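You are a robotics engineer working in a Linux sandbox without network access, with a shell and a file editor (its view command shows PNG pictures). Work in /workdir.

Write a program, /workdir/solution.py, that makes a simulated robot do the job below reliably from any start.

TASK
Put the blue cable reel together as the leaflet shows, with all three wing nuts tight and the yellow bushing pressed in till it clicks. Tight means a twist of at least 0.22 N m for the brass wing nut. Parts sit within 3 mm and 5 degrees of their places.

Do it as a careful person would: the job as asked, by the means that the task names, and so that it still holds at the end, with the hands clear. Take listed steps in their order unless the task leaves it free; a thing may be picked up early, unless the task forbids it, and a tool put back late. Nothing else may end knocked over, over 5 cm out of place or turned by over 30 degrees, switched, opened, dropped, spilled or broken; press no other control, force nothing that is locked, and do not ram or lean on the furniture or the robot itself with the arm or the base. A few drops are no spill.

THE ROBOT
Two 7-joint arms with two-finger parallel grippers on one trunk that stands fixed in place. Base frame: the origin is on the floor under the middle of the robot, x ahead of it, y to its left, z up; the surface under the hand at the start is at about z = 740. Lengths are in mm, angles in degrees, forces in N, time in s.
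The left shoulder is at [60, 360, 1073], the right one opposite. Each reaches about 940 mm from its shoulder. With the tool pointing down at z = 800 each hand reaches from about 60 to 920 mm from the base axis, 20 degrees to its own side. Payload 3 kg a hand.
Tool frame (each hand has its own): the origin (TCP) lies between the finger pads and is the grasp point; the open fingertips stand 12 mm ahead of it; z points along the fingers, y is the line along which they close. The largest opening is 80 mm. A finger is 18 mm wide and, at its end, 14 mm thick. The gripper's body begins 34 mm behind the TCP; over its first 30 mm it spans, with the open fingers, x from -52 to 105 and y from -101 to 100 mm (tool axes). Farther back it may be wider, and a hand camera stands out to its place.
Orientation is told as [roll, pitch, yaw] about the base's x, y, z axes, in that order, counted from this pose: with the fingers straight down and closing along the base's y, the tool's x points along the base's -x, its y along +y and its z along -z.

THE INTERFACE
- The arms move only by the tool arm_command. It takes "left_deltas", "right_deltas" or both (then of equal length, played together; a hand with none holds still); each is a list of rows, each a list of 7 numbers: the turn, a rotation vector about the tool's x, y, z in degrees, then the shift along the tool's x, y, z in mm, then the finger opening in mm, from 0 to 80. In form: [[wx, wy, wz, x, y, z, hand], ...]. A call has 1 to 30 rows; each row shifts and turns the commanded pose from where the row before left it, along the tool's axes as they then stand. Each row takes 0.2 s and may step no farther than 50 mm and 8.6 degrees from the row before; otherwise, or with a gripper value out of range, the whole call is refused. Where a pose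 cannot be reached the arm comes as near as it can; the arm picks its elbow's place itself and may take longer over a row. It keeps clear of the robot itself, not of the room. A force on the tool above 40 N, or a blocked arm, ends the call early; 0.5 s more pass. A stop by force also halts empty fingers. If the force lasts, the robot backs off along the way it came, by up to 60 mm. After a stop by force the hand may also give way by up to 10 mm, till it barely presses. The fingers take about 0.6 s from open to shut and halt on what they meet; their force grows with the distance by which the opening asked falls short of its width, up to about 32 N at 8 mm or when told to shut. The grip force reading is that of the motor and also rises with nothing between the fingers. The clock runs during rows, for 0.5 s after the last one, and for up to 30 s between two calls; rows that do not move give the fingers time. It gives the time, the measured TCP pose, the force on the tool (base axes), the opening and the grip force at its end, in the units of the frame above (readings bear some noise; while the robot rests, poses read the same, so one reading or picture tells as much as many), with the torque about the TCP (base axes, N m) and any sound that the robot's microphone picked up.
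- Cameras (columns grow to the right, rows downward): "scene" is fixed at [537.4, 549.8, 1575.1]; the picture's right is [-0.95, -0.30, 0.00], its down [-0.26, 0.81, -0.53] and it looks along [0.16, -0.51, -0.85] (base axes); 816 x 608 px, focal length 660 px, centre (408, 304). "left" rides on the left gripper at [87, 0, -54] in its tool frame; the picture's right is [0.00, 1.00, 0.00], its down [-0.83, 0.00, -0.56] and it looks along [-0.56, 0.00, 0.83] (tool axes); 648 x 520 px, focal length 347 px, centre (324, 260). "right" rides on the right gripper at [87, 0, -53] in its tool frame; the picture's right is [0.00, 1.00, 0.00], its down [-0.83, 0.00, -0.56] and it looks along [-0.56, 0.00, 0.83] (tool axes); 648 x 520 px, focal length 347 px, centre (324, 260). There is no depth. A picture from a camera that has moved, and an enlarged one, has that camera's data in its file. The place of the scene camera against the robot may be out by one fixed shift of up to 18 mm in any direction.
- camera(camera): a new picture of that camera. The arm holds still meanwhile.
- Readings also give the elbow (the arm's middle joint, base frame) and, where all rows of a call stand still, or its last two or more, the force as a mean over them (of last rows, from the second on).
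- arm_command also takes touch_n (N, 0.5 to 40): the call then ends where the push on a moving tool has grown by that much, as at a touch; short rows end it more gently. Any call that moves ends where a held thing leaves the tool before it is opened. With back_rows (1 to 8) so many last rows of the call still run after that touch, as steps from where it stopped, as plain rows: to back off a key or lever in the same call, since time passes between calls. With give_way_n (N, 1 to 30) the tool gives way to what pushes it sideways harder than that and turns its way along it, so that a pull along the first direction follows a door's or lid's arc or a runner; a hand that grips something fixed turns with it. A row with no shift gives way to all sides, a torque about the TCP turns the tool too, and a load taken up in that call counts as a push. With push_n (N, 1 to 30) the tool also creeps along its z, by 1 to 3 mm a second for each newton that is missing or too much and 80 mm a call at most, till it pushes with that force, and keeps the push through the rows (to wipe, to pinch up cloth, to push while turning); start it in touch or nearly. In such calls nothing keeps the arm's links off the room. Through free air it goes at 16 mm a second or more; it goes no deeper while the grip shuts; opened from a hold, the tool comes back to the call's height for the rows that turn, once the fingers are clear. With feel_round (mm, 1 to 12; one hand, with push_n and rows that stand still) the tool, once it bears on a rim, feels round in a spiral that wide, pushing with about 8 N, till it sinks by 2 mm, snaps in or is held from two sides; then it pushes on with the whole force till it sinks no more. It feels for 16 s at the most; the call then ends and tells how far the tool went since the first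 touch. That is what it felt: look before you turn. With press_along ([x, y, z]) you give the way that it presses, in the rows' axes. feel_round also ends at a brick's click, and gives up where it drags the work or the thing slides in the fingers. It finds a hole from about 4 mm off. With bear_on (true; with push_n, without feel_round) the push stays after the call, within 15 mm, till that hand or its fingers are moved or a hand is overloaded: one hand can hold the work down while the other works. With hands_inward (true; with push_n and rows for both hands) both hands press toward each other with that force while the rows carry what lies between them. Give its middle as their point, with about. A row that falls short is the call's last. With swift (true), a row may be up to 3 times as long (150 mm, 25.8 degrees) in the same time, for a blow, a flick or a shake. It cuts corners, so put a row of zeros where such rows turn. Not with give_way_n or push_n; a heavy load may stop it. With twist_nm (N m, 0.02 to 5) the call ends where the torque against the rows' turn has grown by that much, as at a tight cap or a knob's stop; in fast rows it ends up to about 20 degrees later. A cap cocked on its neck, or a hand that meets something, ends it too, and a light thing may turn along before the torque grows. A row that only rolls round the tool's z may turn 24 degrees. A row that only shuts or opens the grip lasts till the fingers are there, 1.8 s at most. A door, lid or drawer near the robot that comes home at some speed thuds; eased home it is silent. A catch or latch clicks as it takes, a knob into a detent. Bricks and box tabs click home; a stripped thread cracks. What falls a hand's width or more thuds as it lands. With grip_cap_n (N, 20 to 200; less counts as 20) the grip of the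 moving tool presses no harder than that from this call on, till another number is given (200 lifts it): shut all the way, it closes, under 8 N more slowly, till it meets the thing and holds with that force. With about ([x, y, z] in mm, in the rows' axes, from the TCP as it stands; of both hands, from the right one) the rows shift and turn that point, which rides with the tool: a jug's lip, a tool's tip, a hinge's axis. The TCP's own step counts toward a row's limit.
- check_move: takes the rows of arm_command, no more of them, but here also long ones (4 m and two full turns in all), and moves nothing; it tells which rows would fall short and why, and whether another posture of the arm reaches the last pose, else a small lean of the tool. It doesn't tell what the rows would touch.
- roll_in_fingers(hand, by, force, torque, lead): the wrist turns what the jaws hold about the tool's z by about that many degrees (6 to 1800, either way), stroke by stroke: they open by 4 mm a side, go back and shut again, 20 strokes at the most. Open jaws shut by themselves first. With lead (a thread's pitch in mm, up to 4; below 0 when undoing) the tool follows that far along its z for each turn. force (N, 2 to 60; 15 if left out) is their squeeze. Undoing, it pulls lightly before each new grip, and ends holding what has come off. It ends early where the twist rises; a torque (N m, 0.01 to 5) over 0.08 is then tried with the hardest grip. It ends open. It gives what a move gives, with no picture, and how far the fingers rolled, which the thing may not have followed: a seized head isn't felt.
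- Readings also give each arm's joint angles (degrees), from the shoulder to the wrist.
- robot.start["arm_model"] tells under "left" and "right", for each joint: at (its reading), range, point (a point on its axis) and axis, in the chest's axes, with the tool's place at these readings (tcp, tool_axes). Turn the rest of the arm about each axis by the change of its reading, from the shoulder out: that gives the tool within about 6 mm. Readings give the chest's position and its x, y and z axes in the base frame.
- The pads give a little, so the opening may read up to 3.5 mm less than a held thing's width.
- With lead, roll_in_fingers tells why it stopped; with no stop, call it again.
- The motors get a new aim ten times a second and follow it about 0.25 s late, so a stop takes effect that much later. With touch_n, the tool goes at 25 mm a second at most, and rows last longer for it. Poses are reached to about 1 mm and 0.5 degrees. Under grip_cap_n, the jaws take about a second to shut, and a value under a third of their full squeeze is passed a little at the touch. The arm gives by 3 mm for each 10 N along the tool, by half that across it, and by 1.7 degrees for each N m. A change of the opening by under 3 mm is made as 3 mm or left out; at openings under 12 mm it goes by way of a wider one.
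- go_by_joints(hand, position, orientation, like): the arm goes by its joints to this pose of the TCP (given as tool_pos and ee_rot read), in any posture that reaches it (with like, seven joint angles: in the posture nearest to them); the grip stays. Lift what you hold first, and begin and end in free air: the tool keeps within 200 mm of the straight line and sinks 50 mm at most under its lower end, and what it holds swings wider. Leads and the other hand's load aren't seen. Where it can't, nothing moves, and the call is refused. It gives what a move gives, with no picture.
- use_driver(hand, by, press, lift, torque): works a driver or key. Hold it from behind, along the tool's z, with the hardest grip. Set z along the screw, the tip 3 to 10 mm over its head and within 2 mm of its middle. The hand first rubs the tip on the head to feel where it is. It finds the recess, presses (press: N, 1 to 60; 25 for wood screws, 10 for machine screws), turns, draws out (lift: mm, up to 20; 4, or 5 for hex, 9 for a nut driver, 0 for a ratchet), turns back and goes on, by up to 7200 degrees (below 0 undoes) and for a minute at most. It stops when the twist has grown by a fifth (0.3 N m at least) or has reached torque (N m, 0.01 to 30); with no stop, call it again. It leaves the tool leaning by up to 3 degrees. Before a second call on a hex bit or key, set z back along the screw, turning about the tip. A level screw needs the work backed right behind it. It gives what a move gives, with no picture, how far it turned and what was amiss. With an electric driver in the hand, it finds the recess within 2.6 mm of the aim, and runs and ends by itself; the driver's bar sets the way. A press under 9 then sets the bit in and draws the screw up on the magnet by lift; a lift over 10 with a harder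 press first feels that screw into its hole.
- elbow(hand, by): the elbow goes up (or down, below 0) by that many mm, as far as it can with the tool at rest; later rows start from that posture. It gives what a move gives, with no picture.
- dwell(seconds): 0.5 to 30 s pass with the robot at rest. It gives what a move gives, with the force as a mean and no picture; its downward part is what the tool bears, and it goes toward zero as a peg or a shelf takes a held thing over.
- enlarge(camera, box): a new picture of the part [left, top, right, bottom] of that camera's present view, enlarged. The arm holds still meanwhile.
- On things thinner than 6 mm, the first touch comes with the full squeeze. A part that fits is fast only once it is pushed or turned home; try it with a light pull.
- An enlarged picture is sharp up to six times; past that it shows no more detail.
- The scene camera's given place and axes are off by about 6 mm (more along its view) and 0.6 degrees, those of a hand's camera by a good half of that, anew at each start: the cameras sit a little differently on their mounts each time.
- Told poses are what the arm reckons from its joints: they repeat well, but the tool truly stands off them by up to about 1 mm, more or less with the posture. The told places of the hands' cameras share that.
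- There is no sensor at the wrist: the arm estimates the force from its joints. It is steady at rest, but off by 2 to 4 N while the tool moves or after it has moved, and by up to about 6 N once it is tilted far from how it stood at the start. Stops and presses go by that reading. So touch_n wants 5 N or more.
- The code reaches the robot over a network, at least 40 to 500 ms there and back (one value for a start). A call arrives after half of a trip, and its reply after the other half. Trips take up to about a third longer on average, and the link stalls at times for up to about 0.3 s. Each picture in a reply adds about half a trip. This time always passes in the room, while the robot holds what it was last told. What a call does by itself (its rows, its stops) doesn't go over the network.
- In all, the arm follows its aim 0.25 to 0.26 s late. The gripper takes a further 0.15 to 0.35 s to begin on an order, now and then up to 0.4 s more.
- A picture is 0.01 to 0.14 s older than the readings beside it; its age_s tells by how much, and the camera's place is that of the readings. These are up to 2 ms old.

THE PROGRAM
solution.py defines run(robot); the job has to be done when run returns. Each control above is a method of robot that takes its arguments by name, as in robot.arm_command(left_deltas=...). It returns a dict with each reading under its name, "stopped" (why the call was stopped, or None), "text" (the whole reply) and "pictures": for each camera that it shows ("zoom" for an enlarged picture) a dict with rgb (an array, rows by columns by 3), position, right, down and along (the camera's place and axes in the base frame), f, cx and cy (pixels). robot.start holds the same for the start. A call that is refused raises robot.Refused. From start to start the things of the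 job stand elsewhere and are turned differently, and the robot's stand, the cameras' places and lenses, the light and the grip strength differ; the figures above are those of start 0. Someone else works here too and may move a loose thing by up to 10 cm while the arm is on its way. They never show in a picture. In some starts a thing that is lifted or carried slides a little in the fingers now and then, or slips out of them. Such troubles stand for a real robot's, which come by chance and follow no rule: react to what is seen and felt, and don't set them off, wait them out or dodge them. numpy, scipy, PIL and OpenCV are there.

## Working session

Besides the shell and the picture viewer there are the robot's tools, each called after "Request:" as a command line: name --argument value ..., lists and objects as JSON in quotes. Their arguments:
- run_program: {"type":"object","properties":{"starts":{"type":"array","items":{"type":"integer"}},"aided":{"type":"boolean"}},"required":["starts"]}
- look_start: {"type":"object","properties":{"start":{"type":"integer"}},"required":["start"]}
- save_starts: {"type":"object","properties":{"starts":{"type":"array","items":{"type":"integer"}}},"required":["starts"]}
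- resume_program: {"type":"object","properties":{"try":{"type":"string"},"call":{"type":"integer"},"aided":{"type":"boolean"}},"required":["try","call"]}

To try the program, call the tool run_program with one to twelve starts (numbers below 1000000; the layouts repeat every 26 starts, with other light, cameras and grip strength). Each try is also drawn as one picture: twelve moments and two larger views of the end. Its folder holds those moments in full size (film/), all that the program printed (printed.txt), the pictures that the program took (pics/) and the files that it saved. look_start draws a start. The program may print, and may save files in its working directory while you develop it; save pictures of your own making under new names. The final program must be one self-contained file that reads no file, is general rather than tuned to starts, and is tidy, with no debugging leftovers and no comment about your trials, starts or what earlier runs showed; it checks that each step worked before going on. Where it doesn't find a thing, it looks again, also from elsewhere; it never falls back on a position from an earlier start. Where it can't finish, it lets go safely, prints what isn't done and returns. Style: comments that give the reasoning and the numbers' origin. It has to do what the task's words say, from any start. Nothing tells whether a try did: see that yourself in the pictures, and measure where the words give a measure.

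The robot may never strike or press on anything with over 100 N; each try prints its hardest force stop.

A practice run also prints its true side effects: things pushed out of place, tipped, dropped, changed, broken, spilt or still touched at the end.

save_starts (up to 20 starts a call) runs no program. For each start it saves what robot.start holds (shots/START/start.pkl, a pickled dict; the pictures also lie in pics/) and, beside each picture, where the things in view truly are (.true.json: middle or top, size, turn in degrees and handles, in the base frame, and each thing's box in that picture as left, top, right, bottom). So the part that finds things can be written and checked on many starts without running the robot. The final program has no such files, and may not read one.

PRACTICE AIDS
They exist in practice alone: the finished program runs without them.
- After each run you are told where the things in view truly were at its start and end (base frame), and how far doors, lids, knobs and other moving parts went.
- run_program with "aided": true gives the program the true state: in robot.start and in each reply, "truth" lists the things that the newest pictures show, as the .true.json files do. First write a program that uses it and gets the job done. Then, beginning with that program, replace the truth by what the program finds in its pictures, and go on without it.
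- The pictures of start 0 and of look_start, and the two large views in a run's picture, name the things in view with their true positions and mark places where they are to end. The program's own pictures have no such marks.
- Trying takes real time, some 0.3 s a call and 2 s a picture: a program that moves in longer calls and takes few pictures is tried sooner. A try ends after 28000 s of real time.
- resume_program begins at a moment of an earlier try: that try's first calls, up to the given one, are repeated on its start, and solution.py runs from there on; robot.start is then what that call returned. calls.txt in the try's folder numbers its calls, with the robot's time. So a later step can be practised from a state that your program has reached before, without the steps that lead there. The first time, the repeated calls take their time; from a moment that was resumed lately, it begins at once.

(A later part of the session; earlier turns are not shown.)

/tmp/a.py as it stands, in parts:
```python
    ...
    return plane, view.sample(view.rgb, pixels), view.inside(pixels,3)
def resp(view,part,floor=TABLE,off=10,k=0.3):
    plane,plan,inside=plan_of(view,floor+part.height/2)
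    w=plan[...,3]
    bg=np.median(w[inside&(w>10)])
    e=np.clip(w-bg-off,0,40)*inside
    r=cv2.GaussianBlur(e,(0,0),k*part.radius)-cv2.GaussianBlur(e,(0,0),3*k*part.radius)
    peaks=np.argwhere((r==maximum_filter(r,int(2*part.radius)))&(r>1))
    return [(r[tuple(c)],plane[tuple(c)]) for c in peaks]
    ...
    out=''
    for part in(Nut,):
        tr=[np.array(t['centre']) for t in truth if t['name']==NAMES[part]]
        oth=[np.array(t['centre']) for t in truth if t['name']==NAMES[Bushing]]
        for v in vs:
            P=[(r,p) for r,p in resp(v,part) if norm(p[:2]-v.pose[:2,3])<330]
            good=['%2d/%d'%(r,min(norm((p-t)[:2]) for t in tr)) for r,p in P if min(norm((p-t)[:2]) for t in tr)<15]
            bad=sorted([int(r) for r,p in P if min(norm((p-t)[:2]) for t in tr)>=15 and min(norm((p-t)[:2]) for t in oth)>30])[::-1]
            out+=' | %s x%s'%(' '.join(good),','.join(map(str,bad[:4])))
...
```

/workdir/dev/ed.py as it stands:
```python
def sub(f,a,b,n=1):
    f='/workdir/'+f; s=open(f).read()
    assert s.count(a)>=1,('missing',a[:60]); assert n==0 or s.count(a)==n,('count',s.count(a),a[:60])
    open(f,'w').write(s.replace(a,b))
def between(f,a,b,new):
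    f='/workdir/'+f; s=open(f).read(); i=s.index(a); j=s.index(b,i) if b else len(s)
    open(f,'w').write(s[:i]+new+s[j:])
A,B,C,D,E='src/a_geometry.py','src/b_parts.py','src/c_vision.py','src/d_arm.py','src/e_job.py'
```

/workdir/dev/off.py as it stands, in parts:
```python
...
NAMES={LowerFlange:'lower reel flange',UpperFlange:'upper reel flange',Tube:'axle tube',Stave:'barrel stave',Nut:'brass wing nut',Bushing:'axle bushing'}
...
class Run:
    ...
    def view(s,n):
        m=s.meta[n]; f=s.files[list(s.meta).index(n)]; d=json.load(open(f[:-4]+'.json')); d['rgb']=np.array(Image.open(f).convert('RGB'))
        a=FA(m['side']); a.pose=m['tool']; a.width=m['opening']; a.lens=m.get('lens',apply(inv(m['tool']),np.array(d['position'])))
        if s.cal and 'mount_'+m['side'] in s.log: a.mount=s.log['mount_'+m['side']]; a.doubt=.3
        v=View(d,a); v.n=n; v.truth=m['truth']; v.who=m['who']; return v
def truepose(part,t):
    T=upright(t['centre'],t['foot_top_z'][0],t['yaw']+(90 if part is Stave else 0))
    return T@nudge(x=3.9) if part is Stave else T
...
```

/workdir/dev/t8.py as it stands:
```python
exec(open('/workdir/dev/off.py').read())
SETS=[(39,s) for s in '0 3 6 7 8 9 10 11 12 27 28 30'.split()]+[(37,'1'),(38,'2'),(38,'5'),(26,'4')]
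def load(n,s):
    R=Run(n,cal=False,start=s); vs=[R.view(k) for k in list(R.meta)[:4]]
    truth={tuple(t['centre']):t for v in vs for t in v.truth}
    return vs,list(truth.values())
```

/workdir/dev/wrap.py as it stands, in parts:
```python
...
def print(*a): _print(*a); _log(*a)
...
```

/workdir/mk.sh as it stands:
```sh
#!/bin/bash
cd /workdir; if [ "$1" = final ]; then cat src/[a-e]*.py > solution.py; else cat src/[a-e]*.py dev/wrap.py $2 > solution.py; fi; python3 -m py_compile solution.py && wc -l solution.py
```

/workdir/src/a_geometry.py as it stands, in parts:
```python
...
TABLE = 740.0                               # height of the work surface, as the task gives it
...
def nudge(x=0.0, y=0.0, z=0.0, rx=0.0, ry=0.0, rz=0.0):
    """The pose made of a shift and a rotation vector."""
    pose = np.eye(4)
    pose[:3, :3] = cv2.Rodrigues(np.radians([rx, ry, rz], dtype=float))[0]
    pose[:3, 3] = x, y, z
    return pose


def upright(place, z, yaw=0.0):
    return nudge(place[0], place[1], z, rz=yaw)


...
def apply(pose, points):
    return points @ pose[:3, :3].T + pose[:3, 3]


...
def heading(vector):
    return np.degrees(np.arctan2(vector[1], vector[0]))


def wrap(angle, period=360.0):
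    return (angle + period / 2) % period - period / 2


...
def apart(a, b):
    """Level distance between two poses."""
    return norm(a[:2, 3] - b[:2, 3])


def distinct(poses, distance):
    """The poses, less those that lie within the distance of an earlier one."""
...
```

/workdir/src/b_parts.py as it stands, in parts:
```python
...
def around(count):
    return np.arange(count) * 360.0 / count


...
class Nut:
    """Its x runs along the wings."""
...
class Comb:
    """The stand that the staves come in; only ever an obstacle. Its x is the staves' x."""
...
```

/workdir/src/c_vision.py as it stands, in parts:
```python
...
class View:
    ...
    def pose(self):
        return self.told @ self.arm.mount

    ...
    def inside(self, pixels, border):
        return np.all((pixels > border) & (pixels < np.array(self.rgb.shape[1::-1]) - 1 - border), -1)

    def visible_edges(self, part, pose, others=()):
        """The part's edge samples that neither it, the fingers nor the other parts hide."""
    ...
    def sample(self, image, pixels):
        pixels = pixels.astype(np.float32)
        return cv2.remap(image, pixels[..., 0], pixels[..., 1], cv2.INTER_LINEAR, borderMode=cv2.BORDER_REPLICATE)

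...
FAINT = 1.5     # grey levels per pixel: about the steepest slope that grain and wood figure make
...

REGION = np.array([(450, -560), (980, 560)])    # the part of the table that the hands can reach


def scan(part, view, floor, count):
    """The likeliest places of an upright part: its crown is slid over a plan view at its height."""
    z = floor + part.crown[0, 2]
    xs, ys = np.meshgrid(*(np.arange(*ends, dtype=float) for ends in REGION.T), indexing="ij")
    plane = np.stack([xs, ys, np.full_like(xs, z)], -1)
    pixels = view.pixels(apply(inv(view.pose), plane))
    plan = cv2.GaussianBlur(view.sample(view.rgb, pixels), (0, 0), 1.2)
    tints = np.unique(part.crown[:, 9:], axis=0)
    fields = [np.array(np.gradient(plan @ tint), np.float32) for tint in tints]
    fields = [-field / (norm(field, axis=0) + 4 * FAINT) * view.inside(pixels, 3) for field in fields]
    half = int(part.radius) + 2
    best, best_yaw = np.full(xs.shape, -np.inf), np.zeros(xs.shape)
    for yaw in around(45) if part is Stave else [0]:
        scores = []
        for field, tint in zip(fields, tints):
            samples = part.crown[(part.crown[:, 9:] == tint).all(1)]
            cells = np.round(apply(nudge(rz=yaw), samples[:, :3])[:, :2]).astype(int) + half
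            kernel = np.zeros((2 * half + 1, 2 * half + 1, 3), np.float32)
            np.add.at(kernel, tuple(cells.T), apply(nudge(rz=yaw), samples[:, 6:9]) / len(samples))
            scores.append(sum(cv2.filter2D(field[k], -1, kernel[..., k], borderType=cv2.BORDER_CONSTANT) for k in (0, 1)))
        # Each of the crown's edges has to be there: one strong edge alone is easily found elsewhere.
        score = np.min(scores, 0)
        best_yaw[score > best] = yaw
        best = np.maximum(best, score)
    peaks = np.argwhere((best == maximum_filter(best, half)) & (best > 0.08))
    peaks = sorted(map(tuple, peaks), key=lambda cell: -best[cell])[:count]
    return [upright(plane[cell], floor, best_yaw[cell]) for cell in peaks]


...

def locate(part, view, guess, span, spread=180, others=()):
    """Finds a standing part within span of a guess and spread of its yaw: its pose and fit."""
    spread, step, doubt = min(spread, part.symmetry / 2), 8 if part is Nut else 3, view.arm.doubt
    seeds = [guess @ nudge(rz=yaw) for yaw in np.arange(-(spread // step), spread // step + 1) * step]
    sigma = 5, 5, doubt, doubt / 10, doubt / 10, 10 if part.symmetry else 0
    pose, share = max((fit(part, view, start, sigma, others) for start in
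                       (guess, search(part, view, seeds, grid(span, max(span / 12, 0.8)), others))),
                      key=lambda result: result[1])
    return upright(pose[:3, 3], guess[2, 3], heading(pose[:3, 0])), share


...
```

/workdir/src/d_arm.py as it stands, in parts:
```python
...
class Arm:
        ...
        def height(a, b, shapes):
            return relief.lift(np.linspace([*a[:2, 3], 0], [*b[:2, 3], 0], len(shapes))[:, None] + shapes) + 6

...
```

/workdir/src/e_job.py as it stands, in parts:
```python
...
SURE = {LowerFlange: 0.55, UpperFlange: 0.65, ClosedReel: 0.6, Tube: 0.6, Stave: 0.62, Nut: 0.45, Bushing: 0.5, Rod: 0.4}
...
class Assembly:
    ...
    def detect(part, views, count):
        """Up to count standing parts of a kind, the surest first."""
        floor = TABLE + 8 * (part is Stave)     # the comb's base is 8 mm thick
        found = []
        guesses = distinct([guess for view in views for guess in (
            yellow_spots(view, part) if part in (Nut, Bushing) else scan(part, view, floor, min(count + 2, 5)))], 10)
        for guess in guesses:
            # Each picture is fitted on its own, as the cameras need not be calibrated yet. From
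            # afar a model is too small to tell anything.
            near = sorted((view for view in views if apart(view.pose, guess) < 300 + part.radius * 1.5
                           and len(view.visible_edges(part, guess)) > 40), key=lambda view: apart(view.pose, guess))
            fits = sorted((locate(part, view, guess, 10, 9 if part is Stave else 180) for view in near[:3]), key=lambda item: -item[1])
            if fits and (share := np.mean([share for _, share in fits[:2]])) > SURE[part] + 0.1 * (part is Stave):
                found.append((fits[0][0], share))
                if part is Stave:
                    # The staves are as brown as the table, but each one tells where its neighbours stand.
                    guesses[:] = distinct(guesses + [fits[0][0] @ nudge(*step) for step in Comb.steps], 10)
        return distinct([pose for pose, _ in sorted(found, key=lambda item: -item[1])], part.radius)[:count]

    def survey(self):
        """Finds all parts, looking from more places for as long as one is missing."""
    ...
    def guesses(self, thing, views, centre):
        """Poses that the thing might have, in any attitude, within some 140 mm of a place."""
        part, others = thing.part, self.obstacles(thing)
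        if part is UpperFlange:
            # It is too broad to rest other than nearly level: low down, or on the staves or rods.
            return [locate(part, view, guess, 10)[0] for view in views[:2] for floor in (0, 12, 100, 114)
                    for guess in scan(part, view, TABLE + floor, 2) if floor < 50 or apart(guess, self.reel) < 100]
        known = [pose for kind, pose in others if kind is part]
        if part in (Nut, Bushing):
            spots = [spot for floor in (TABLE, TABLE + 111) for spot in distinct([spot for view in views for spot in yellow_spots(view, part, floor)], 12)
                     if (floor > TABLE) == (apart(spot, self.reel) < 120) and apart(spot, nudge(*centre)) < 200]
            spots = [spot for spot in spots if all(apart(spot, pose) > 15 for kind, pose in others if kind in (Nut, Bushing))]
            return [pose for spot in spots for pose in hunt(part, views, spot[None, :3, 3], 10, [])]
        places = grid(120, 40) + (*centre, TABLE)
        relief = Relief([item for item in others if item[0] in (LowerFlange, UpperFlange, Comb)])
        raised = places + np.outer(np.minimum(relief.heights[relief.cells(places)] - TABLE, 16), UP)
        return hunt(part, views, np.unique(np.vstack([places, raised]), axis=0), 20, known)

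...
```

```bash
cd /workdir && sed -i 's/off=10,k=0.3/off=8,k=0.45/; s/3\*k\*part.radius/2.5*k*part.radius/; s/%2d\/%d/%.1f\/%d/; s/sorted(\[int(r)/sorted([round(float(r),1)/; s/bad\[:4\]/bad[:2]/; s/r>1))/r>.5))/; s/for part in(Nut,):/for part in(Nut,Bushing):/; s/t\[.name.\]==NAMES\[Bushing\]\]/t["name"]==NAMES[Bushing if part is Nut else Nut]]/; s/for v in vs:$/for v in (vs if part is Nut else vs[:2]):/' /tmp/a.py && python3 /tmp/a.py
```

```text
0  | 14.1/2 x | 9.7/3 x | 9.3/3 9.9/3 x2.0,2.0 | 10.5/5 10.6/4 x3.0,2.5 | 21.0/5 x | 20.0/5 x
3  | 12.0/5 x | 9.0/4 x | 9.8/2 11.4/5 x2.7,2.7 | 11.7/7 10.4/5 x4.4,3.8 | 19.3/12 x | 20.2/12 x
6  | 9.9/5 x | 8.2/9 x | 13.4/2 13.4/3 x2.8,2.5 | 8.6/3 6.9/3 x3.6,3.4 | 20.8/3 x | 19.8/7 x
7  | 6.9/4 x | 4.5/9 x | 6.9/2 8.3/3 x3.7,3.3 | 6.7/9 8.6/10 x5.1,4.5 | 17.5/5 x | 14.7/7 x
8  | 10.8/6 x | 7.6/6 x | 12.9/6 11.9/3 x3.6,3.0 | 9.9/1 8.9/2 x4.3,3.8 | 20.2/4 x | 20.4/5 x
9  | 11.0/5 x | 8.2/5 x | 8.3/5 9.7/2 x2.8,2.0 | 8.8/2 11.5/4 x3.8,3.7 | 19.7/6 x | 20.2/5 x
10  | 10.3/6 x | 10.2/4 x | 10.0/5 13.0/5 x3.4,2.4 | 9.9/6 9.6/6 x4.1,2.6 | 19.5/13 x | 19.9/14 x
11  | 11.4/5 x | 7.0/2 x | 9.6/3 11.6/2 x2.7,2.6 | 10.0/5 9.7/5 x3.6,3.5 | 18.7/12 x | 20.4/5 x
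12  | 9.5/3 x | 7.2/6 x | 8.6/3 13.6/4 x3.2,2.9 | 8.1/5 9.1/6 x3.9,3.7 | 22.3/1 x | 21.7/0 x
27  | 5.5/2 x | 10.0/5 x | 7.9/5 10.1/5 x3.3,2.8 | 5.6/10 5.7/7 x4.7,4.4 | 21.5/3 x | 20.6/5 x
28  | 12.4/5 x | 6.0/5 x | 8.3/6 12.2/7 x3.4,2.7 | 6.3/11 7.4/10 x3.7,3.2 | 19.1/12 x | 20.0/8 x
30  | 12.5/3 x | 6.0/4 x | 12.4/5 9.7/8 x3.3,2.2 | 8.9/4 11.8/3 x4.5,3.4 | 17.9/11 x | 20.3/11 x
1  | 8.0/3 x | 11.5/6 x | 7.8/4 9.7/5 x2.8,2.6 | 7.0/10 5.7/7 x4.1,3.9 | 21.5/5 x | 21.5/5 x
2  | 12.9/2 x | 7.3/4 x | 6.2/5 13.2/4 x3.3,3.1 | 3.7/3 4.2/3 x3.9,3.2 | 19.6/10 x | 18.8/11 x
5  | 10.3/5 x | 6.1/1 x | 6.2/2 8.2/2 x4.7,3.1 | 5.9/7 8.2/9 x5.0,4.8 | 20.0/13 x |  x17.0
4  | 12.7/1 x | 8.2/3 x | 11.1/2 9.0/4 x3.2,2.8 | 10.1/1 10.4/0 x4.3,3.7 | 17.6/9 x | 20.4/7 x
```

```bash
cd /workdir && python3 - <<'E'
exec(open('dev/ed.py').read())
between(C,'def scan(part, view, floor, count):','def locate(','''def plan_view(view, z):
    """The picture laid on a level plane, in cells of 1 mm: their places and colours, and which are seen."""
    xs, ys = np.meshgrid(*(np.arange(*ends, dtype=float) for ends in REGION.T), indexing="ij")
    plane = np.stack([xs, ys, np.full_like(xs, z)], -1)
    pixels = view.pixels(apply(inv(view.pose), plane))
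    return plane, view.sample(view.rgb, pixels), view.inside(pixels, 3)


def summits(scores, size, least, count):
    """The cells of the highest peaks that are more than size apart."""
    peaks = np.argwhere((scores == maximum_filter(scores, size)) & (scores > least))
    return sorted(map(tuple, peaks), key=lambda cell: -scores[cell])[:count]


def scan(part, view, floor, count):
    """The likeliest places of an upright part: its crown is slid over a plan view at its height."""
    plane, plan, seen = plan_view(view, floor + part.crown[0, 2])
    plan = cv2.GaussianBlur(plan, (0, 0), 1.2)
    tints = np.unique(part.crown[:, 9:], axis=0)
    fields = [np.array(np.gradient(plan @ tint), np.float32) for tint in tints]
    fields = [-field / (norm(field, axis=0) + 4 * FAINT) * seen for field in fields]
    half = int(part.radius) + 2
    best, best_yaw = np.full(seen.shape, -np.inf), np.zeros(seen.shape)
    for yaw in around(45) if part is Stave else [0]:
        scores = []
        for field, tint in zip(fields, tints):
            samples = part.crown[(part.crown[:, 9:] == tint).all(1)]
            cells = np.round(apply(nudge(rz=yaw), samples[:, :3])[:, :2]).astype(int) + half
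            kernel = np.zeros((2 * half + 1, 2 * half + 1, 3), np.float32)
            np.add.at(kernel, tuple(cells.T), apply(nudge(rz=yaw), samples[:, 6:9]) / len(samples))
            scores.append(sum(cv2.filter2D(field[k], -1, kernel[..., k], borderType=cv2.BORDER_CONSTANT) for k in (0, 1)))
        # Each of the crown's edges has to be there: one strong edge alone is easily found elsewhere.
        score = np.min(scores, 0)
        best_yaw[score > best] = yaw
        best = np.maximum(best, score)
    return [upright(plane[cell], floor, best_yaw[cell]) for cell in summits(best, half, 0.08, count)]


def yellow_spots(part, view, floor, count):
    """The likeliest places of a nut or the bushing, in any attitude: small patches warmer than the table."""
    plane, plan, seen = plan_view(view, floor + 0.7 * part.height)
    warmth = plan[..., 3] * seen
    # Brass may glare almost white on top, so that only its slopes are warm; the blur joins them up.
    excess = np.clip(warmth - np.median(warmth[warmth > 10]) - 10, 0, 40)
    near, far = (cv2.GaussianBlur(excess, (0, 0), blur * part.radius) for blur in (0.3, 0.9))
    spots = []
    # On this scale brass measures 5 to 18, and the staves' shade mostly less than 4.
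    for cell in summits(near - far, int(2 * part.radius), 4, count):
        weights = excess * (norm(plane - plane[cell], axis=2) < 1.4 * part.radius)
        spots.append(upright(np.average(plane, (0, 1), weights[..., None] * np.ones(3)), floor))
    return spots


''')
sub(E,'''        guesses = distinct([guess for view in views for guess in (
            yellow_spots(view, part) if part in (Nut, Bushing) else scan(part, view, floor, min(count + 2, 5)))], 10)
''','''        finder = yellow_spots if part in (Nut, Bushing) else scan
        guesses = distinct([guess for view in views for guess in finder(part, view, floor, min(count + 2, 5))], 10)
''')
sub(E,'yellow_spots(view, part, floor)], 12)','yellow_spots(part, view, floor, 6)], 12)')
E
cat > /tmp/a.py <<'E'
exec(open('/workdir/dev/t8.py').read())
for n,s in SETS:
    vs,truth=load(n,s)
    out=''
    for part in(Nut,Bushing):
        tr=[truepose(part,t) for t in truth if t['name']==NAMES[part]]
        for v in (vs if part is Nut else vs[:2]):
            P=[p for p in yellow_spots(part,v,TABLE,5)]
            out+=' | '+' '.join('%d'%d if (d:=min(apart(p,t) for t in tr))<20 else 'x' for p in P)
    print(s,out)
E
python3 /tmp/a.py
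```

```text
0  | 3 x x | 4 2 x x 3 | 3 2 | x x x 5 5 | 3 x | 1 x x x x
3  | x x 5 | x 4 x 3 x | 5 2 | x x x 8 5 | 8 x | 8 1 x x x
6  | x x 5 | x x x x 9 | 3 4 | 9 x x 4 4 | 2 x | 11 4 x x x
7  | x x 5 | 15 15 x x x | 4 3 x x | x x x 9 8 | 1 x | 4 x x x x
8  | x x 6 | x x x 6 x | 6 4 | x x x 0 2 | 3 x | 4 7 x x x
9  | x 5 | x 18 19 x 3 | 1 6 x | x x x 4 2 | 3 x | 2 x x x x
10  | x x 6 | 3 x x 4 x | 7 6 | x x x 6 6 | 9 x | x 10 3 x x
11  | x x 3 | x x x x x | 1 2 | x x x 5 5 | 7 x | 2 x x x x
12  | x x 4 | x x x 6 x | 5 2 | 19 x x 7 6 | 5 x | 7 x x x x
27  | x x 2 | x x x 6 x | 5 4 x x | x x x 10 7 | 2 x | 3 x x x x
28  | x 3 x | x x x 5 x | 8 6 | x x x 11 12 | 8 x | 6 7 x x x
30  | x 3 | 4 6 x x x | 5 6 | 13 x x 2 3 | 5 x | x 7 2 x x
1  | x x 3 | x x 7 x x | 6 4 x | x x x 10 6 | 4 x | 3 x x x x
2  | x 1 x | x x x 4 x | 5 5 | 14 x x 4 4 | 6 x | 6 6 x x x
5  | x x 4 | x x 1 x x | 3 3 x x | x x x 9 7 | 9 x | 7 2 x x x
4  | x 2 | 18 x x x 4 | 2 3 | x 13 x 1 0 | 4 x | x 6 4 x x
```

```bash
cd /workdir && python3 - <<'E'
exec(open('dev/ed.py').read())
sub(C,'''    warmth = plan[..., 3] * seen
''','''    warmth = plan[..., 3] * seen * (norm(plane[..., :2] - view.pose[:2, 3], axis=2) < SIGHT)
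''')
sub(C,'''REGION = np.array([(450, -560), (980, 560)])    # the part of the table that the hands can reach
''','''REGION = np.array([(450, -560), (980, 560)])    # the part of the table that the hands can reach
SIGHT = 325.0       # level distance beyond which a nut's wings are less than 3 pixels thick
''')
sub(E,'''apart(view.pose, guess) < 300 + part.radius * 1.5''','''apart(view.pose, guess) < SIGHT + 1.5 * (part.radius - Nut.radius)''')
sub(E,'''locate(part, view, guess, 10, 9 if part is Stave else 180)''','''locate(part, view, guess, 13, 9 if part is Stave else 180)''')
E
python3 /tmp/a.py
cat > dev/t5.py <<'E'
exec(open('/workdir/dev/t8.py').read())
for n,s in ([(int(a.split(':')[0]),a.split(':')[1]) for a in sys.argv[1:]] or SETS):
    vs,truth=load(n,s); out=''; t0=time.time()
    for part,count in {LowerFlange: 1, UpperFlange: 1, Tube: 1, Stave: 6, Nut: 3, Bushing: 1}.items():
        tr=[truepose(part,t) for t in truth if t['name']==NAMES[part]]
        f=Assembly.detect(part,vs,count+1)
        out+=' %s%s'%(part.name[:2],[round(min(apart(g,t) for t in tr)) for g in f])+('!!' if len(f)!=count else '')
    print(s,out.replace(', ',','),'%.0fs'%(time.time()-t0),flush=True)
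E
python3 dev/t5.py
```

```text
0  | 3 x x | x x 3 | 3 2 | 5 5 | 3 x | 1 x
3  | x x 5 | x x 3 | 5 2 | 8 5 x | 8 x | 8 1 x
6  | x x 5 | x 9 | 3 3 | 4 4 | 2 x | 11 x
7  | x x 5 | x x 5 | 4 3 x x x | 9 8 x x x | 1 x | 3 x
8  | x x 6 | x x 6 | 6 3 | 0 2 | 3 x | 4 7 x
9  | x 5 | x x 3 | 1 6 | 4 2 | 3 x | 2 x
10  | x x 6 | x x 4 | 7 6 | 6 6 | 9 x | 10 3 x
11  | x x 3 | x x 2 | 1 2 | 5 5 x | 7 x | 2 x
12  | x x 4 | x x 6 | 5 2 | 7 6 | 5 x | 7 x
27  | x x 2 | x x 6 | 5 4 x | 10 7 | 2 x | 3 x
28  | x 3 x | x x 5 | 8 6 x | 11 12 | 8 x | 6 7 x
30  | x 3 | x x 2 | 5 6 | 2 2 x | 5 x | 7 2 x
1  | x x 3 | 7 x x | 6 4 | 10 6 | 4 x | 3 5 x
2  | 1 x x | x x 4 | 5 5 x x | 4 4 | 6 x | 6 6 x
5  | x x 4 | x x 1 | 3 3 x | 9 7 x x | 9 x | 7 2 x
4  | x 2 | x x 4 | 2 3 x | 1 0 | 4 x | 6 4 x
0  lo[6] up[1] ax[3] st[5,5,3,4,6,5] wi[4,5,4] bu[1] 48s
3  lo[2] up[9] ax[2] st[2,2,3,2,2,3] wi[2,3,6] bu[9] 48s
6  lo[1] up[7] ax[1] st[3,3,3,3,3,4] wi[4,4,3] bu[5] 38s
7  lo[2] up[4] ax[2] st[3,3,3,3,3,3] wi[4,4,4,262]!! bu[2] 51s
8  lo[5] up[5] ax[2] st[1,2,2,2,2,3] wi[0,2,4] bu[4] 39s
9  lo[4] up[3] ax[4] st[4,4,5,5,5,4] wi[3,3,3] bu[3] 38s
10  lo[7] up[6] ax[5] st[4,3,3,3,3]!! wi[7,3,4] bu[8] 46s
11  lo[5] up[6] ax[5] st[4,6,5,5,5,5] wi[5,5,4] bu[3] 34s
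12  lo[4] up[2] ax[3] st[3,3,4,4,4,3] wi[4,5,2] bu[1] 40s
27  lo[5] up[1] ax[4] st[7,5,5,7,5,5] wi[6,4,4] bu[2] 45s
28  lo[7] up[9] ax[6] st[7,6,6,6,6]!! wi[7,6,6] bu[6] 46s
30  lo[3] up[1] ax[7] st[7,6,7,7,7,8] wi[8,1,7] bu[5] 48s
Still running in the background as job /tmp/bash_jobs.1000/83e81bc276d4 (pid 3996).
```

```bash
cat /tmp/bash_jobs.1000/83e81bc276d4/stdout | tail -6; cat /tmp/bash_jobs.1000/83e81bc276d4/rc
```

```text
28  lo[7] up[9] ax[6] st[7,6,6,6,6]!! wi[7,6,6] bu[6] 46s
30  lo[3] up[1] ax[7] st[7,6,7,7,7,8] wi[8,1,7] bu[5] 48s
1  lo[3] up[3] ax[2] st[3,3,3,3,3,3] wi[4,4,4] bu[4] 46s
2  lo[4] up[6] ax[4] st[5,5,4,3,5,5] wi[5,1,3] bu[6] 39s
5  lo[7] up[4] ax[3] st[1,1,3,1,1,3] wi[4,3,3] bu[8] 46s
4  lo[3] up[4] ax[3] st[1,2,1,2,1]!! wi[4,2,4] bu[4] 39s
0
```

```bash
cd /workdir && cat > /tmp/a.py <<'E'
exec(open('/workdir/dev/t8.py').read())
for n,s in [(39,'10'),(39,'28'),(26,'4'),(39,'7')]:
    vs,truth=load(n,s)
    part=Stave
    f=Assembly.detect(part,vs,6)
    for t in truth:
        if t['name']==NAMES[part]:
            g=truepose(part,t)
            print(s,t['centre'],'found' if min(apart(g,q) for q in f)<12 else 'MISS',[(v.arm.side[0],len(v.visible_edges(part,g)),['%.2f'%locate(part,v,g,sp,9)[1] for sp in(10,13)]) for v in vs if apart(v.pose,g)<355 and len(v.visible_edges(part,g))>40])
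E
time python3 /tmp/a.py
```

```text
10 [722.0, 313.0, 795.0] found [('l', 97, ['0.92', '0.92']), ('l', 96, ['0.92', '0.92'])]
10 [785.0, 311.0, 795.0] found [('l', 113, ['0.81', '0.81']), ('l', 96, ['0.93', '0.93'])]
10 [848.0, 309.0, 795.0] found [('l', 97, ['0.82', '0.82'])]
10 [719.0, 209.0, 795.0] found [('l', 113, ['0.87', '0.87']), ('l', 106, ['0.91', '0.91'])]
10 [782.0, 207.0, 795.0] found [('l', 113, ['0.60', '0.60']), ('l', 97, ['0.89', '0.89'])]
10 [845.0, 205.0, 795.0] MISS [('l', 113, ['0.44', '0.44']), ('l', 95, ['0.88', '0.88'])]
28 [733.0, 374.0, 795.0] found [('l', 113, ['0.96', '0.96']), ('l', 96, ['0.94', '0.93'])]
28 [792.0, 396.0, 795.0] MISS [('l', 79, ['0.52', '0.53']), ('l', 96, ['0.92', '0.92'])]
28 [851.0, 418.0, 795.0] found [('l', 97, ['0.93', '0.93'])]
28 [770.0, 277.0, 795.0] found [('l', 113, ['0.91', '0.91']), ('l', 104, ['0.91', '0.91'])]
28 [829.0, 299.0, 795.0] found [('l', 113, ['0.73', '0.73']), ('l', 96, ['0.92', '0.92'])]
28 [888.0, 321.0, 795.0] found [('l', 97, ['0.89', '0.89'])]
4 [723.0, 373.0, 795.0] found [('l', 97, ['0.92', '0.92']), ('l', 96, ['0.96', '0.96'])]
4 [786.0, 376.0, 795.0] found [('l', 68, ['0.72', '0.72']), ('l', 96, ['0.85', '0.85'])]
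4 [849.0, 378.0, 795.0] found [('l', 97, ['0.82', '0.82'])]
4 [728.0, 269.0, 795.0] found [('l', 113, ['0.88', '0.88']), ('l', 106, ['0.91', '0.91'])]
4 [791.0, 272.0, 795.0] MISS [('l', 113, ['0.65', '0.65']), ('l', 97, ['0.78', '0.78'])]
4 [854.0, 274.0, 795.0] found [('l', 113, ['0.65', '0.65']), ('l', 97, ['0.92', '0.92'])]
7 [734.0, 346.0, 795.0] found [('l', 113, ['0.89', '0.89']), ('l', 105, ['0.98', '0.99'])]
7 [789.0, 377.0, 795.0] found [('l', 80, ['0.59', '0.59']), ('l', 96, ['0.96', '0.96'])]
7 [844.0, 408.0, 795.0] found [('l', 97, ['0.94', '0.94'])]
7 [786.0, 255.0, 795.0] found [('l', 97, ['0.98', '0.98']), ('l', 103, ['0.90', '0.90'])]
7 [841.0, 287.0, 795.0] found [('l', 113, ['0.87', '0.87']), ('l', 107, ['0.99', '0.99'])]
7 [895.0, 318.0, 795.0] found [('l', 97, ['0.93', '0.93'])]
real	1m22.654s
user	1m22.393s
sys	0m0.225s
```

```bash
cd /workdir && cat > /tmp/a.py <<'E'
exec(open('/workdir/dev/t8.py').read())
for n,s in SETS:
    vs,truth=load(n,s); out=''
    for part in (Nut,Bushing,Tube,UpperFlange,LowerFlange):
        tr=[truepose(part,t) for t in truth if t['name']==NAMES[part]]
        finder = yellow_spots if part in (Nut, Bushing) else scan
        G=distinct([g for v in vs for g in finder(part,v,TABLE,5 if part is Nut else 3)],10); good=[];bad=[]
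        for g in G:
            near=sorted((v for v in vs if apart(v.pose,g)<SIGHT+1.5*(part.radius-17) and len(v.visible_edges(part,g))>40),key=lambda v:apart(v.pose,g))
            fits=sorted((locate(part,v,g,13) for v in near[:3]),key=lambda i:-i[1])
            if fits: (good if min(apart(fits[0][0],t) for t in tr)<13 else bad).append([round(100*x[1]) for x in fits[:2]])
        out+=' | %s x%s'%(' '.join('/'.join(map(str,x)) for x in good),' '.join('/'.join(map(str,x)) for x in sorted(bad)[::-1][:2]))
    print(s,out,flush=True)
E
time python3 /tmp/a.py
```

```text
0  | 92/75 76/61 73/59 x38/31 31/29 | 100/83 x28/23 26/25 | 81/26 99/80 x36 32 | 100/99 100/99 x52/48 47/46 | 91/91 91/91 x
3  | 83/72 83/79 80/79 82/79 83/79 x39/19 37/22 | 84/62 84/64 x31/21 29/27 | 100/18 100/91 x34/33 33 | 98/93 x50/47 47/47 | 89/88 91/88 91/88 x
6  | 85/70 84/44 80/68 x40/35 32/31 | 97/82 x29/20 28/22 | 90 x39/17 34 | 100/99 x54/51 53/47 | 89/87 x
7  | 72/54 90/68 85/65 89/68 x54/13 49 | 81/52 x35/27 35/17 | 100/98 x44 43/26 | 100/99 x53/51 48/43 | 90/89 x24/8 13/12
8  | 90/69 84/83 90/80 x44/33 43/26 | 84/80 86/80 x33/25 28/22 | 100/91 x39 21 | 100/99 100/100 100/100 x56/48 55/44 | 94/93 x12/11
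9  | 79/72 82/72 76/70 x38/29 37/25 | 90/76 x33/26 31/24 | 99/93 x40/14 35/25 | 99/95 x57/54 48/45 | 89/88 89/87 x
10  | 89/76 79/68 77/65 78/67 79/67 x42/25 37/25 | 86/54 87/52 x27/21 26/24 | 100/12 100/91 x45 38 | 100/100 100/100 x52/48 52/48 | 87/82 87/82 87/86 x30/25
11  | 83/77 83/81 83/73 x42/28 35/30 | 90/67 x33/26 31/24 | 99/95 99/95 x41/6 38/12 | 100/99 x56/44 54/50 | 88/87 x
12  | 82/59 86/65 84/69 x34/29 33/26 | 97/87 x37/26 30/29 | 100/90 100/88 x38 32/26 | 96/95 x57/53 53/52 | 85/84 x10/10
27  | 68/68 84/70 82/64 82/64 84/69 x32/29 32/28 | 93/83 x32/27 32/27 | 89 x41 38 | 100/96 100/96 x57/41 52/43 | 88/84 x19/13 14/10
28  | 76/53 84/71 77/71 85/71 77/71 x43/21 39/19 | 86/80 x35/25 34/32 | 100/92 100/91 x44/20 42 | 100/94 97/95 x56/45 49/45 | 89/88 89/87 x13/9
30  | 87/70 90/72 76/64 x39/30 36/27 | 92/59 x32/29 32/28 | 100/16 100/82 x45 30/22 | 100/100 100/100 x56/52 27/23 | 87/86 88/86 87/86 87/86 x28/24
1  | 82/65 82/74 78/68 79/71 79/72 78/68 x45/25 45/25 | 97/95 97/95 x32/27 29/24 | 91 88 x40 40 | 100/99 99/13 x45/39 43/28 | 87/85 x16/14
2  | 92/64 99/56 78/49 x38/29 38/26 | 92/84 x35/23 31/30 | 100/89 x49/25 48/25 | 100/98 x59/57 59/57 | 90/89 x17/17 13/9
5  | 83/58 75/66 64/63 75/66 64/63 x49/6 42/28 | 89/50 x35/27 32/24 | 100/92 100/94 x35/19 32/30 | 100/99 100/99 x58/48 53/48 | 89/88 89/88 x28/24
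4  | 81/80 79/74 71/57 x45/23 32/25 | 87/70 x36/21 31/19 | 100/78 x47/29 33 | 100/99 x53/48 53/48 | 92/87 x29/27
real	6m45.192s
user	6m41.092s
sys	0m7.821s
```

```bash
cd /workdir && python3 - <<'E'
exec(open('dev/ed.py').read())
between(E,'''            fits = sorted((locate(part, view, guess, 13''','''    def survey(self):''','''            pose, share = max((locate(part, view, guess, 13, 9 if part is Stave else 180) for view in near[:3]),
                              key=lambda result: result[1], default=(None, 0))
            # The best of several pictures is held to a higher mark.
            if share > SURE[part] + 0.13:
                found.append((pose, share))
                if part is Stave:
                    # The staves are as brown as the table, but each one tells where its neighbours stand.
                    guesses[:] = distinct(guesses + [pose @ nudge(*step) for step in Comb.steps], 10)
        return distinct([pose for pose, _ in sorted(found, key=lambda item: -item[1])], part.radius)[:count]

''')
E
cat > /tmp/a.py <<'E'
exec(open('/workdir/dev/t8.py').read())
for n,s in SETS[int(sys.argv[1])::2]:
    vs,truth=load(n,s); part=Stave
    tr=[truepose(part,t) for t in truth if t['name']==NAMES[part]]
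    f=Assembly.detect(part,vs,7)
    print(s,[(round(min(apart(g,t) for t in tr)),round(wrap(heading(g[:3,0])-heading(tr[0][:3,0])))) for g in f],flush=True)
E
(python3 /tmp/a.py 0 & python3 /tmp/a.py 1; wait)
```

```text
0 [(4, 0), (5, 0), (5, 0), (5, 0), (6, 0), (3, 0)]
3 [(2, 1), (2, 1), (3, 1), (3, 1), (2, 0), (2, 1)]
6 [(3, 1), (3, 1), (3, 1), (3, 1), (4, 1), (3, 1)]
7 [(3, 0), (3, 0), (3, -1), (3, 0), (3, 0), (3, 0)]
8 [(2, 0), (1, 0), (2, 0), (2, 0), (2, 0), (3, 0)]
9 [(4, 0), (4, 0), (5, 0), (4, 0), (5, 0), (5, 0)]
10 [(3, 0), (4, 0), (3, 0), (3, 0), (4, 0), (3, 0)]
11 [(5, 0), (4, 0), (6, 0), (5, 0), (5, 0), (5, 0)]
12 [(3, 0), (4, 0), (4, 0), (3, 0), (4, 0), (3, 0)]
27 [(7, 0), (5, 0), (5, 1), (5, 0), (5, 1), (7, 0)]
28 [(7, -1), (6, -1), (6, 0), (6, 0), (7, 0), (6, 0)]
30 [(7, 1), (6, 1), (7, 1), (7, 1), (7, 0), (8, 1)]
2 [(5, 1), (5, 1), (4, 1), (5, 1), (3, 0), (5, 1)]
1 [(3, 0), (3, 0), (3, 0), (3, 1), (3, 0), (3, 0)]
4 [(1, 1), (1, 1), (2, 1), (1, 1), (1, 1), (2, 1)]
5 [(1, 0), (1, 0), (1, 0), (3, 0), (1, 0), (3, 0)]
```

```bash
cd /workdir && sed -n '/^419 /,/^441 /p' runs/038_start2/log.txt | cut -c1-250; ls runs/038_start2 runs/038_start2/pics | tail -22 | tr '\n' ' '
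```

```text
419 l screw_down<fit_nut [752.5  31.6 869.7] y155.2 l0.1 f [-0.5  1.9  0.5] m-0.08 w 23.9 g 0.1 q7 -163 t873 r1291 
   TRUE [('lange', [707.0, 3.0, 851.0], -89.0, 0), ('g nut', [659.0, 29.0, 860.0], -116.0, 0), ('g nut', [752.0, 32.0, 860.0], 13.0, 0), ('g nut', [708.0, -50.0, 860.0], -113.0, 0)]
421 l screw_down<fit_nut [752.5  31.8 874.3] y-166.6 l0.2 f [-2.1  1.6 -0.7] m-0.13 w 23.9 g 0.0 q7 -127 t876 r1293 
423 r hold_reel<screw_down [ 681.8 -151.   974.6] y79.8 l38.0 f [-0.3  1.2 -1. ] m-0.19 w 0.0 g 25.3 q7 -85 t879 r1295 
424 r hold_reel<screw_down [691.6 -92.5 877. ] y80.0 l38.0 f [-0.8 -0.2 -0.7] m-0.19 w 0.0 g 24.6 q7 -83 t881 r1296 
425 r hold_reel<screw_down [691.2 -92.5 866.2] y80.0 l38.0 f [-0.6 -2.4 -0.4] m-0.11 w 0.0 g 25.5 q7 -83 t883 r1300 stopped in row 6 (right hand): touch; the commanded pose now lies on the row's line, as far along as the tool got
426 r hold_reel<screw_down [691.3 -92.5 866.2] y80.0 l38.0 f [-3.4 -2.8 10.2] m-0.08 w 0.0 g 24.8 q7 -83 t885 r1314 
427 l screw_down<fit_nut [751.7  31.7 875. ] y-166.7 l0.1 f [0.  0.7 0.1] m-0.03 w 2.5 g 34.9 q7 -127 t886 r1334 
428 l screw_down<fit_nut [751.7  31.9 874.9] y155.1 l0.2 f [-0.9  1.4 -1.4] m-0.16 w 2.5 g 34.9 q7 -164 t889 r1360 
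429 l screw_down<fit_nut [751.5  31.9 875.2] y155.1 l0.2 f [-1.8  1.8 -2.4] m-0.19 w 23.5 g 0.1 q7 -164 t890 r1381 
   TRUE [('lange', [707.0, 4.0, 851.0], -88.0, 0), ('g nut', [659.0, 29.0, 860.0], -116.0, 0), ('g nut', [752.0, 32.0, 860.0], -25.0, 0), ('g nut', [708.0, -50.0, 860.0], -113.0, 0)]
431 l wind_back<screw_down [752.5  31.4 874. ] y-24.9 l0.1 f [-1.   2.3 -0.7] m-0.18 w 23.5 g 0.1 q7 6 t894 r1425 
432 l screw_down<fit_nut [752.5  31.9 874.2] y-24.9 l0.2 f [-0.6  3.3  0.2] m-0.13 w 2.5 g 35.4 q7 6 t896 r1446 
433 l screw_down<fit_nut [752.4  31.7 874.5] y-115.6 l0.2 f [ 0.7  0.6 -0.5] m0.78 w 7.1 g 34.6 q7 -79 t902 r1511 
434 l screw_down<fit_nut [752.2  31.7 874.7] y-116.7 l0.2 f [-1.1  2.2  0. ] m-0.04 w 24.1 g 0.0 q7 -80 t903 r1531 
   TRUE [('lange', [708.0, 3.0, 851.0], -89.0, 0), ('g nut', [659.0, 29.0, 860.0], -116.0, 0), ('g nut', [752.0, 32.0, 860.0], -99.0, 0), ('g nut', [708.0, -50.0, 860.0], -112.0, 0)]
436 l screw_down<fit_nut [752.2  31.7 874.8] y-116.7 l0.2 f [-0.7  2.2  0.1] m-0.04 w 24.1 g 0.0 q7 -80 t905 r1544 
   TRUE [('lange', [708.0, 3.0, 851.0], -89.0, 0), ('g nut', [659.0, 29.0, 860.0], -116.0, 0), ('g nut', [753.0, 32.0, 860.0], -99.0, 0), ('g nut', [708.0, -50.0, 860.0], -112.0, 0)]
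438 l screw_down<fit_nut [752.5  31.8 929.5] y-116.7 l0.2 f [-1.3  1.7 -1.5] m0.05 w 24.1 g 0.0 q7 -81 t907 r1554 
439 r screw_down<fit_nut [ 681.6 -151.6  969.2] y80.1 l38.0 f [-2.1  1.4 -0.4] m-0.29 w 0.0 g 25.3 q7 -84 t909 r1558 
== STATE 439 fit_nut
440 l park<arm_on [ 481.8  401.3 1000.3] y-0.3 l0.1 f [ 0.   0.9 -1.6] m-0.18 w 24.1 g 0.0 q7 -9 t913 r1560 
441 r look_at_reel<fit_bushing [667.9   1.8 974.9] y0.1 l0.2 f [0.2 0.8 0.4] m-0.16 w 0.0 g 25.4 q7 35 t916 r1562 
413_left.json 413_left.png 418_left.json 418_left.png 423_left.json 423_left.png 432_left.json 432_left.png 468_left.json 468_left.png 478_left.json 478_left.png 483_left.json 483_left.png 485_left.json 485_left.png 491_right.json 491_right.png 496_right.json 496_right.png 503_right.json 503_right.png 
```

```bash
cd /workdir && ./mk.sh
```

```text
1892 solution.py
```

Request:
run_program --starts '[5,7]' --aided true

```text
start 5: the program ran to its end; ended at 1092 s after 580 calls; force stops 0; side effects: none; picture: runs/040_start5/film.png
truly, at the start (base frame, mm): lower reel flange middle [729.0, 15.0, 801.0], turned -104.0 degrees; barrel stave middle [788.0, 400.0, 795.0], turned -124.0 degrees; barrel stave middle [840.0, 365.0, 795.0], turned -124.0 degrees; barrel stave middle [893.0, 329.0, 795.0], turned -124.0 degrees; barrel stave middle [730.0, 314.0, 795.0], turned -124.0 degrees; barrel stave middle [782.0, 278.0, 795.0], turned -124.0 degrees; barrel stave middle [834.0, 243.0, 795.0], turned -124.0 degrees; axle tube middle [597.0, 211.0, 785.0], turned -109.0 degrees; upper reel flange middle [798.0, -290.0, 755.0], turned -91.0 degrees; axle bushing middle [608.0, -175.0, 751.0], turned -80.0 degrees; brass wing nut middle [576.0, 270.0, 749.0],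 turned -87.0 degrees; brass wing nut middle [570.0, 382.0, 749.0], turned -122.0 degrees; brass wing nut middle [573.0, -303.0, 749.0], turned -96.0 degrees
truly, at the end (base frame, mm): lower reel flange middle [699.0, 14.0, 801.0], turned 151.0 degrees; barrel stave middle [657.0, 82.0, 795.0], turned 31.0 degrees; barrel stave middle [632.0, 12.0, 795.0], turned 92.0 degrees; barrel stave middle [668.0, -45.0, 795.0], turned 152.0 degrees; barrel stave middle [735.0, -43.0, 795.0], turned -148.0 degrees; axle tube middle [699.0, 14.0, 802.0], turned 132.0 degrees; upper reel flange middle [700.0, 14.0, 851.0], turned -89.0 degrees; axle bushing middle [608.0, -175.0, 751.0], turned -80.0 degrees; brass wing nut middle [652.0, 40.0, 860.0], turned -145.0 degrees; brass wing nut middle [701.0, -40.0, 860.0], turned -114.0 degrees; stave comb middle [818.0, 317.0, 752.0], turned -125.0 degrees
astray 205 fit_stave the stave goes astray
astray 309 fit_upper_flange the upper flange goes astray
astray 355 fit_nut the wing nut goes astray
stuck 503 fit_nut the right hand did not get to [ 753. -134.  975.]: out of reach
astray 513 fit_nut the wing nut goes astray
stuck 540 fit_nut the right hand did not get to [ 753. -134.  975.]: out of reach
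stuck 559 fit_nut the right hand did not get to [ 754. -133.  975.]: out of reach
stuck 578 fit_nut the right hand did not get to [ 754. -133.  975.]: out of reach
Stopped: the right hand did not get to [ 754. -133.  975.]: out of reach. Not fitted: wing nut, wing nut, bushing.

start 7: the program ran to its end; ended at 1112 s after 567 calls; force stops 0; side effects: none; picture: runs/040_start7/film.png
truly, at the start (base frame, mm): lower reel flange middle [747.0, 7.0, 801.0], turned -86.0 degrees; barrel stave middle [734.0, 346.0, 795.0], turned -60.0 degrees; barrel stave middle [789.0, 377.0, 795.0], turned -60.0 degrees; barrel stave middle [844.0, 408.0, 795.0], turned -60.0 degrees; barrel stave middle [786.0, 255.0, 795.0], turned -60.0 degrees; barrel stave middle [841.0, 287.0, 795.0], turned -60.0 degrees; barrel stave middle [895.0, 318.0, 795.0], turned -60.0 degrees; axle tube middle [631.0, 178.0, 785.0], turned -69.0 degrees; upper reel flange middle [789.0, -327.0, 755.0], turned -88.0 degrees; axle bushing middle [617.0, -209.0, 751.0], turned -93.0 degrees; brass wing nut middle [580.0, 311.0, 749.0], turned -87.0 degrees; brass wing nut middle [586.0, 241.0, 749.0], turned -75.0 degrees; brass wing nut middle [585.0, -272.0, 749.0], turned -87.0 degrees
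truly, at the end (base frame, mm): lower reel flange middle [711.0, -8.0, 801.0], turned 151.0 degrees; barrel stave middle [644.0, -10.0, 795.0], turned 92.0 degrees; barrel stave middle [744.0, 51.0, 795.0], turned -30.0 degrees; barrel stave middle [746.0, -66.0, 795.0], turned -149.0 degrees; barrel stave middle [678.0, -67.0, 795.0], turned 151.0 degrees; barrel stave middle [676.0, 50.0, 795.0], turned 31.0 degrees; upper reel flange middle [711.0, -9.0, 851.0], turned -90.0 degrees; axle bushing middle [711.0, -9.0, 866.0], turned -68.0 degrees; brass wing nut middle [757.0, 19.0, 860.0], turned -115.0 degrees; brass wing nut middle [664.0, 18.0, 860.0], turned -47.0 degrees; brass wing nut middle [711.0, -62.0, 860.0], turned -141.0 degrees; stave comb middle [821.0, 334.0, 752.0], turned -59.0 degrees
stuck 323 fit_nut the left hand did not get to [707. 148. 975.]: out of reach
astray 333 fit_nut the wing nut goes astray
stuck 360 fit_nut the left hand did not get to [709. 147. 975.]: out of reach
stuck 379 fit_nut the left hand did not get to [708. 149. 975.]: out of reach
The reel is together.
```

```bash
cd /workdir && dev/sum.sh 040
```

```text
#### /workdir/runs/040_start5/log.txt
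    FOUND stave [672.   68.8 750.6] y112.7 t5.9 z2 0.99 xup -0.05 ERR [0.5 0.1 0. ] y-0.3 truetilt 6
!! ASTRAY fit_stave the stave goes astray [845.7 364.9 748. ] y-34.1 t0.0 line ['fit_stave', 'take', 'grip']
    FOUND stave [849.2 359.8 747.8] y-34.8 t8.9 z2 0.99 xup -0.15 ERR [ 0.4  0.5 -0.7] y0.2 truetilt 9
!! ASTRAY fit_upper_flange the upper flange goes astray [701.8   4.2 867.5] y31.6 t0.2 line ['fit_upper_flange', 'insert']
    FOUND upper flange [ 765.5 -360.8  740. ] y31.8 t0.0 z2 1.00 xup 0.00 ERR [ 1.5 -0.8  0.5] y-0.2 truetilt 0
!! ASTRAY fit_nut the wing nut goes astray [ 576.8 -300.9  740. ] y84.8 t0.0 line ['fit_nut', 'take', 'grip']
    FOUND wing nut [ 575.  -383.4  740. ] y96.2 t0.0 z2 1.00 xup 0.00 ERR [-0.   0.6  0.5] y-1.8 truetilt 0
!! STUCK fit_nut the right hand did not get to [ 753. -134.  975.]: out of reach line ['fit_nut', 'screw_down', 'go']
!! ASTRAY fit_nut the wing nut goes astray [650.5  39.4 856.4] y-169.0 t0.3 line ['fit_nut', 'take', 'grip']
    FOUND wing nut [651.5  39.3 851. ] y-116.7 t0.0 z2 1.00 xup -0.00 ERR [0.5 0.3 0.5] y-1.7 truetilt 0
!! STUCK fit_nut the right hand did not get to [ 753. -134.  975.]: out of reach line ['fit_nut', 'screw_down', 'go']
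!! STUCK fit_nut the right hand did not get to [ 754. -133.  975.]: out of reach line ['fit_nut', 'screw_down', 'go']
!! STUCK fit_nut the right hand did not get to [ 754. -133.  975.]: out of reach line ['fit_nut', 'screw_down', 'go']
Stopped: the right hand did not get to [ 754. -133.  975.]: out of reach. Not fitted: wing nut, wing nut, bushing.
l:ube:0:0 l:ave:0:0 l:ave:0:0 l:ave:0:0 l:ave:198:10 l:ave:0:6 l:ave:0:0 l:ave:0:0 l:ave:138:8 r:nge:0:0 r:nge:0:0 r:nut:0:0 r:nut:0:0 l:nut:0:0 l:nut:0:0 
41:calibrate_cameras 61:tube 83:stave 105:stave 127:stave 179:stave 200:stave 205:astray 216:recover 238:stave 260:stave 309:astray 325:recover 348:upper_flange 355:astray 366:recover 434:nut 503:stuck 506:recover 513:astray 524:recover 540:stuck 543:recover 559:stuck 562:recover 578:stuck 
twists 424:0.41/w2.6 429:0.49/w2.9 493:0.12/w2.4 498:0.37/w2.9 554:0.61/w3.8 573:0.40/w2.6
min shares {'is_seated<check_reel stave': 0.33, 'see_reel<bring lower flange': 0.78, 'see_reel<bring upper flange': 0.79} lowers 14
#### /workdir/runs/040_start7/log.txt
    FOUND stave [676.4  62.  750.4] y112.5 t6.7 z2 0.99 xup -0.07 ERR [-0.5  0.3 -0.1] y0.5 truetilt 7
!! STUCK fit_nut the left hand did not get to [707. 148. 975.]: out of reach line ['fit_nut', 'screw_down', 'go']
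!! ASTRAY fit_nut the wing nut goes astray [710.5 -62.7 856.2] y-169.2 t0.3 line ['fit_nut', 'take', 'stand_free', 'grip']
    FOUND wing nut [709.4 -61.6 851. ] y65.8 t0.0 z2 1.00 xup 0.00 ERR [0.4 0.4 0.5] y-0.2 truetilt 0
!! STUCK fit_nut the left hand did not get to [709. 147. 975.]: out of reach line ['fit_nut', 'screw_down', 'go']
!! STUCK fit_nut the left hand did not get to [708. 149. 975.]: out of reach line ['fit_nut', 'screw_down', 'go']
564 r press<fit_bushing [711.5  -8.6 889.6] y90.7 l0.1 m0.24 w 22.9 g 2.5 q7 -58 t1106 r1977 heard: snap
l:ube:0:0 l:ave:0:0 l:ave:0:0 l:ave:0:0 l:ave:198:10 l:ave:0:0 l:ave:0:7 l:ave:0:0 r:nge:0:0 r:nut:0:0 r:nut:50:0 l:nut:0:0 l:nut:0:0 r:ing:0:0 
40:calibrate_cameras 60:tube 82:stave 110:stave 132:stave 154:stave 188:stave 210:stave 232:stave 255:upper_flange 323:stuck 326:recover 333:astray 344:recover 360:stuck 363:recover 379:stuck 382:recover 398:nut 467:nut 536:nut 565:bushing 
twists 313:0.36/w2.5 318:0.65/w2.6 374:0.82/w6.8 393:0.51/w2.7 457:0.09/w2.3 462:0.31/w2.5 526:0.08/w2.6 531:0.49/w2.7
min shares {'is_seated<check_reel stave': 0.43, 'see_reel<bring lower flange': 0.64, 'see_reel<bring upper flange': 0.59} lowers 14
```

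```bash
cd /workdir; sed -n '/^484 /,/^504 /p' runs/040_start5/log.txt | grep -v TRUE | cut -c1-330; echo; sed -n '/^305 /,/^324 /p' runs/040_start7/log.txt | grep -E "hold_reel|^32|STUCK" | cut -c1-330
```

```text
307 l hold_reel<screw_down [708.  147.6 974.7] y-90.0 l37.9 f [-2.3 -0.9 -1.9] m0.26 w 0.0 g 30.6 q7 -108 t579 r673 
308 l hold_reel<screw_down [707.7  88.  876.9] y-90.0 l37.9 f [-1.8 -0.8 -1.6] m0.33 w 0.0 g 30.1 q7 -112 t581 r674 
309 l hold_reel<screw_down [707.8  87.8 866.7] y-90.0 l37.9 f [-0.7 -0.6  0.9] m0.31 w 0.0 g 30.1 q7 -112 t582 r677 stopped in row 5 (left hand): touch; the commanded pose now lies on the row's line, as far along as the tool got
310 l hold_reel<screw_down [708.   87.8 866.5] y-90.0 l38.0 f [-2.7  0.6 11.4] m0.28 w 0.0 g 30.3 q7 -112 t584 r684 
320 r screw_down<fit_nut [710.9 -62.7 874.9] y62.8 l0.2 f [ 0.2  2.  -0.1] m0.04 w 23.7 g 0.0 q7 -20 t604 r794 
322 r screw_down<fit_nut [710.5 -62.9 930.5] y62.7 l0.3 f [0.3 0.4 1.6] m-0.09 w 23.7 g 0.0 q7 -21 t605 r803 
323 l screw_down<fit_nut [705.9 148.1 967.7] y-89.9 l37.8 f [-1.4 -0.8 -1.6] m0.28 w 0.0 g 30.2 q7 -108 t606 r807 
!! STUCK fit_nut the left hand did not get to [707. 148. 975.]: out of reach line ['fit_nut', 'screw_down', 'go']
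324 l park<arm_on [479.9 400.1 999.5] y0.1 l0.2 f [-0.7 -0.8 -1.2] m-0.16 w 0.0 g 29.9 q7 -1 t610 r809 
```

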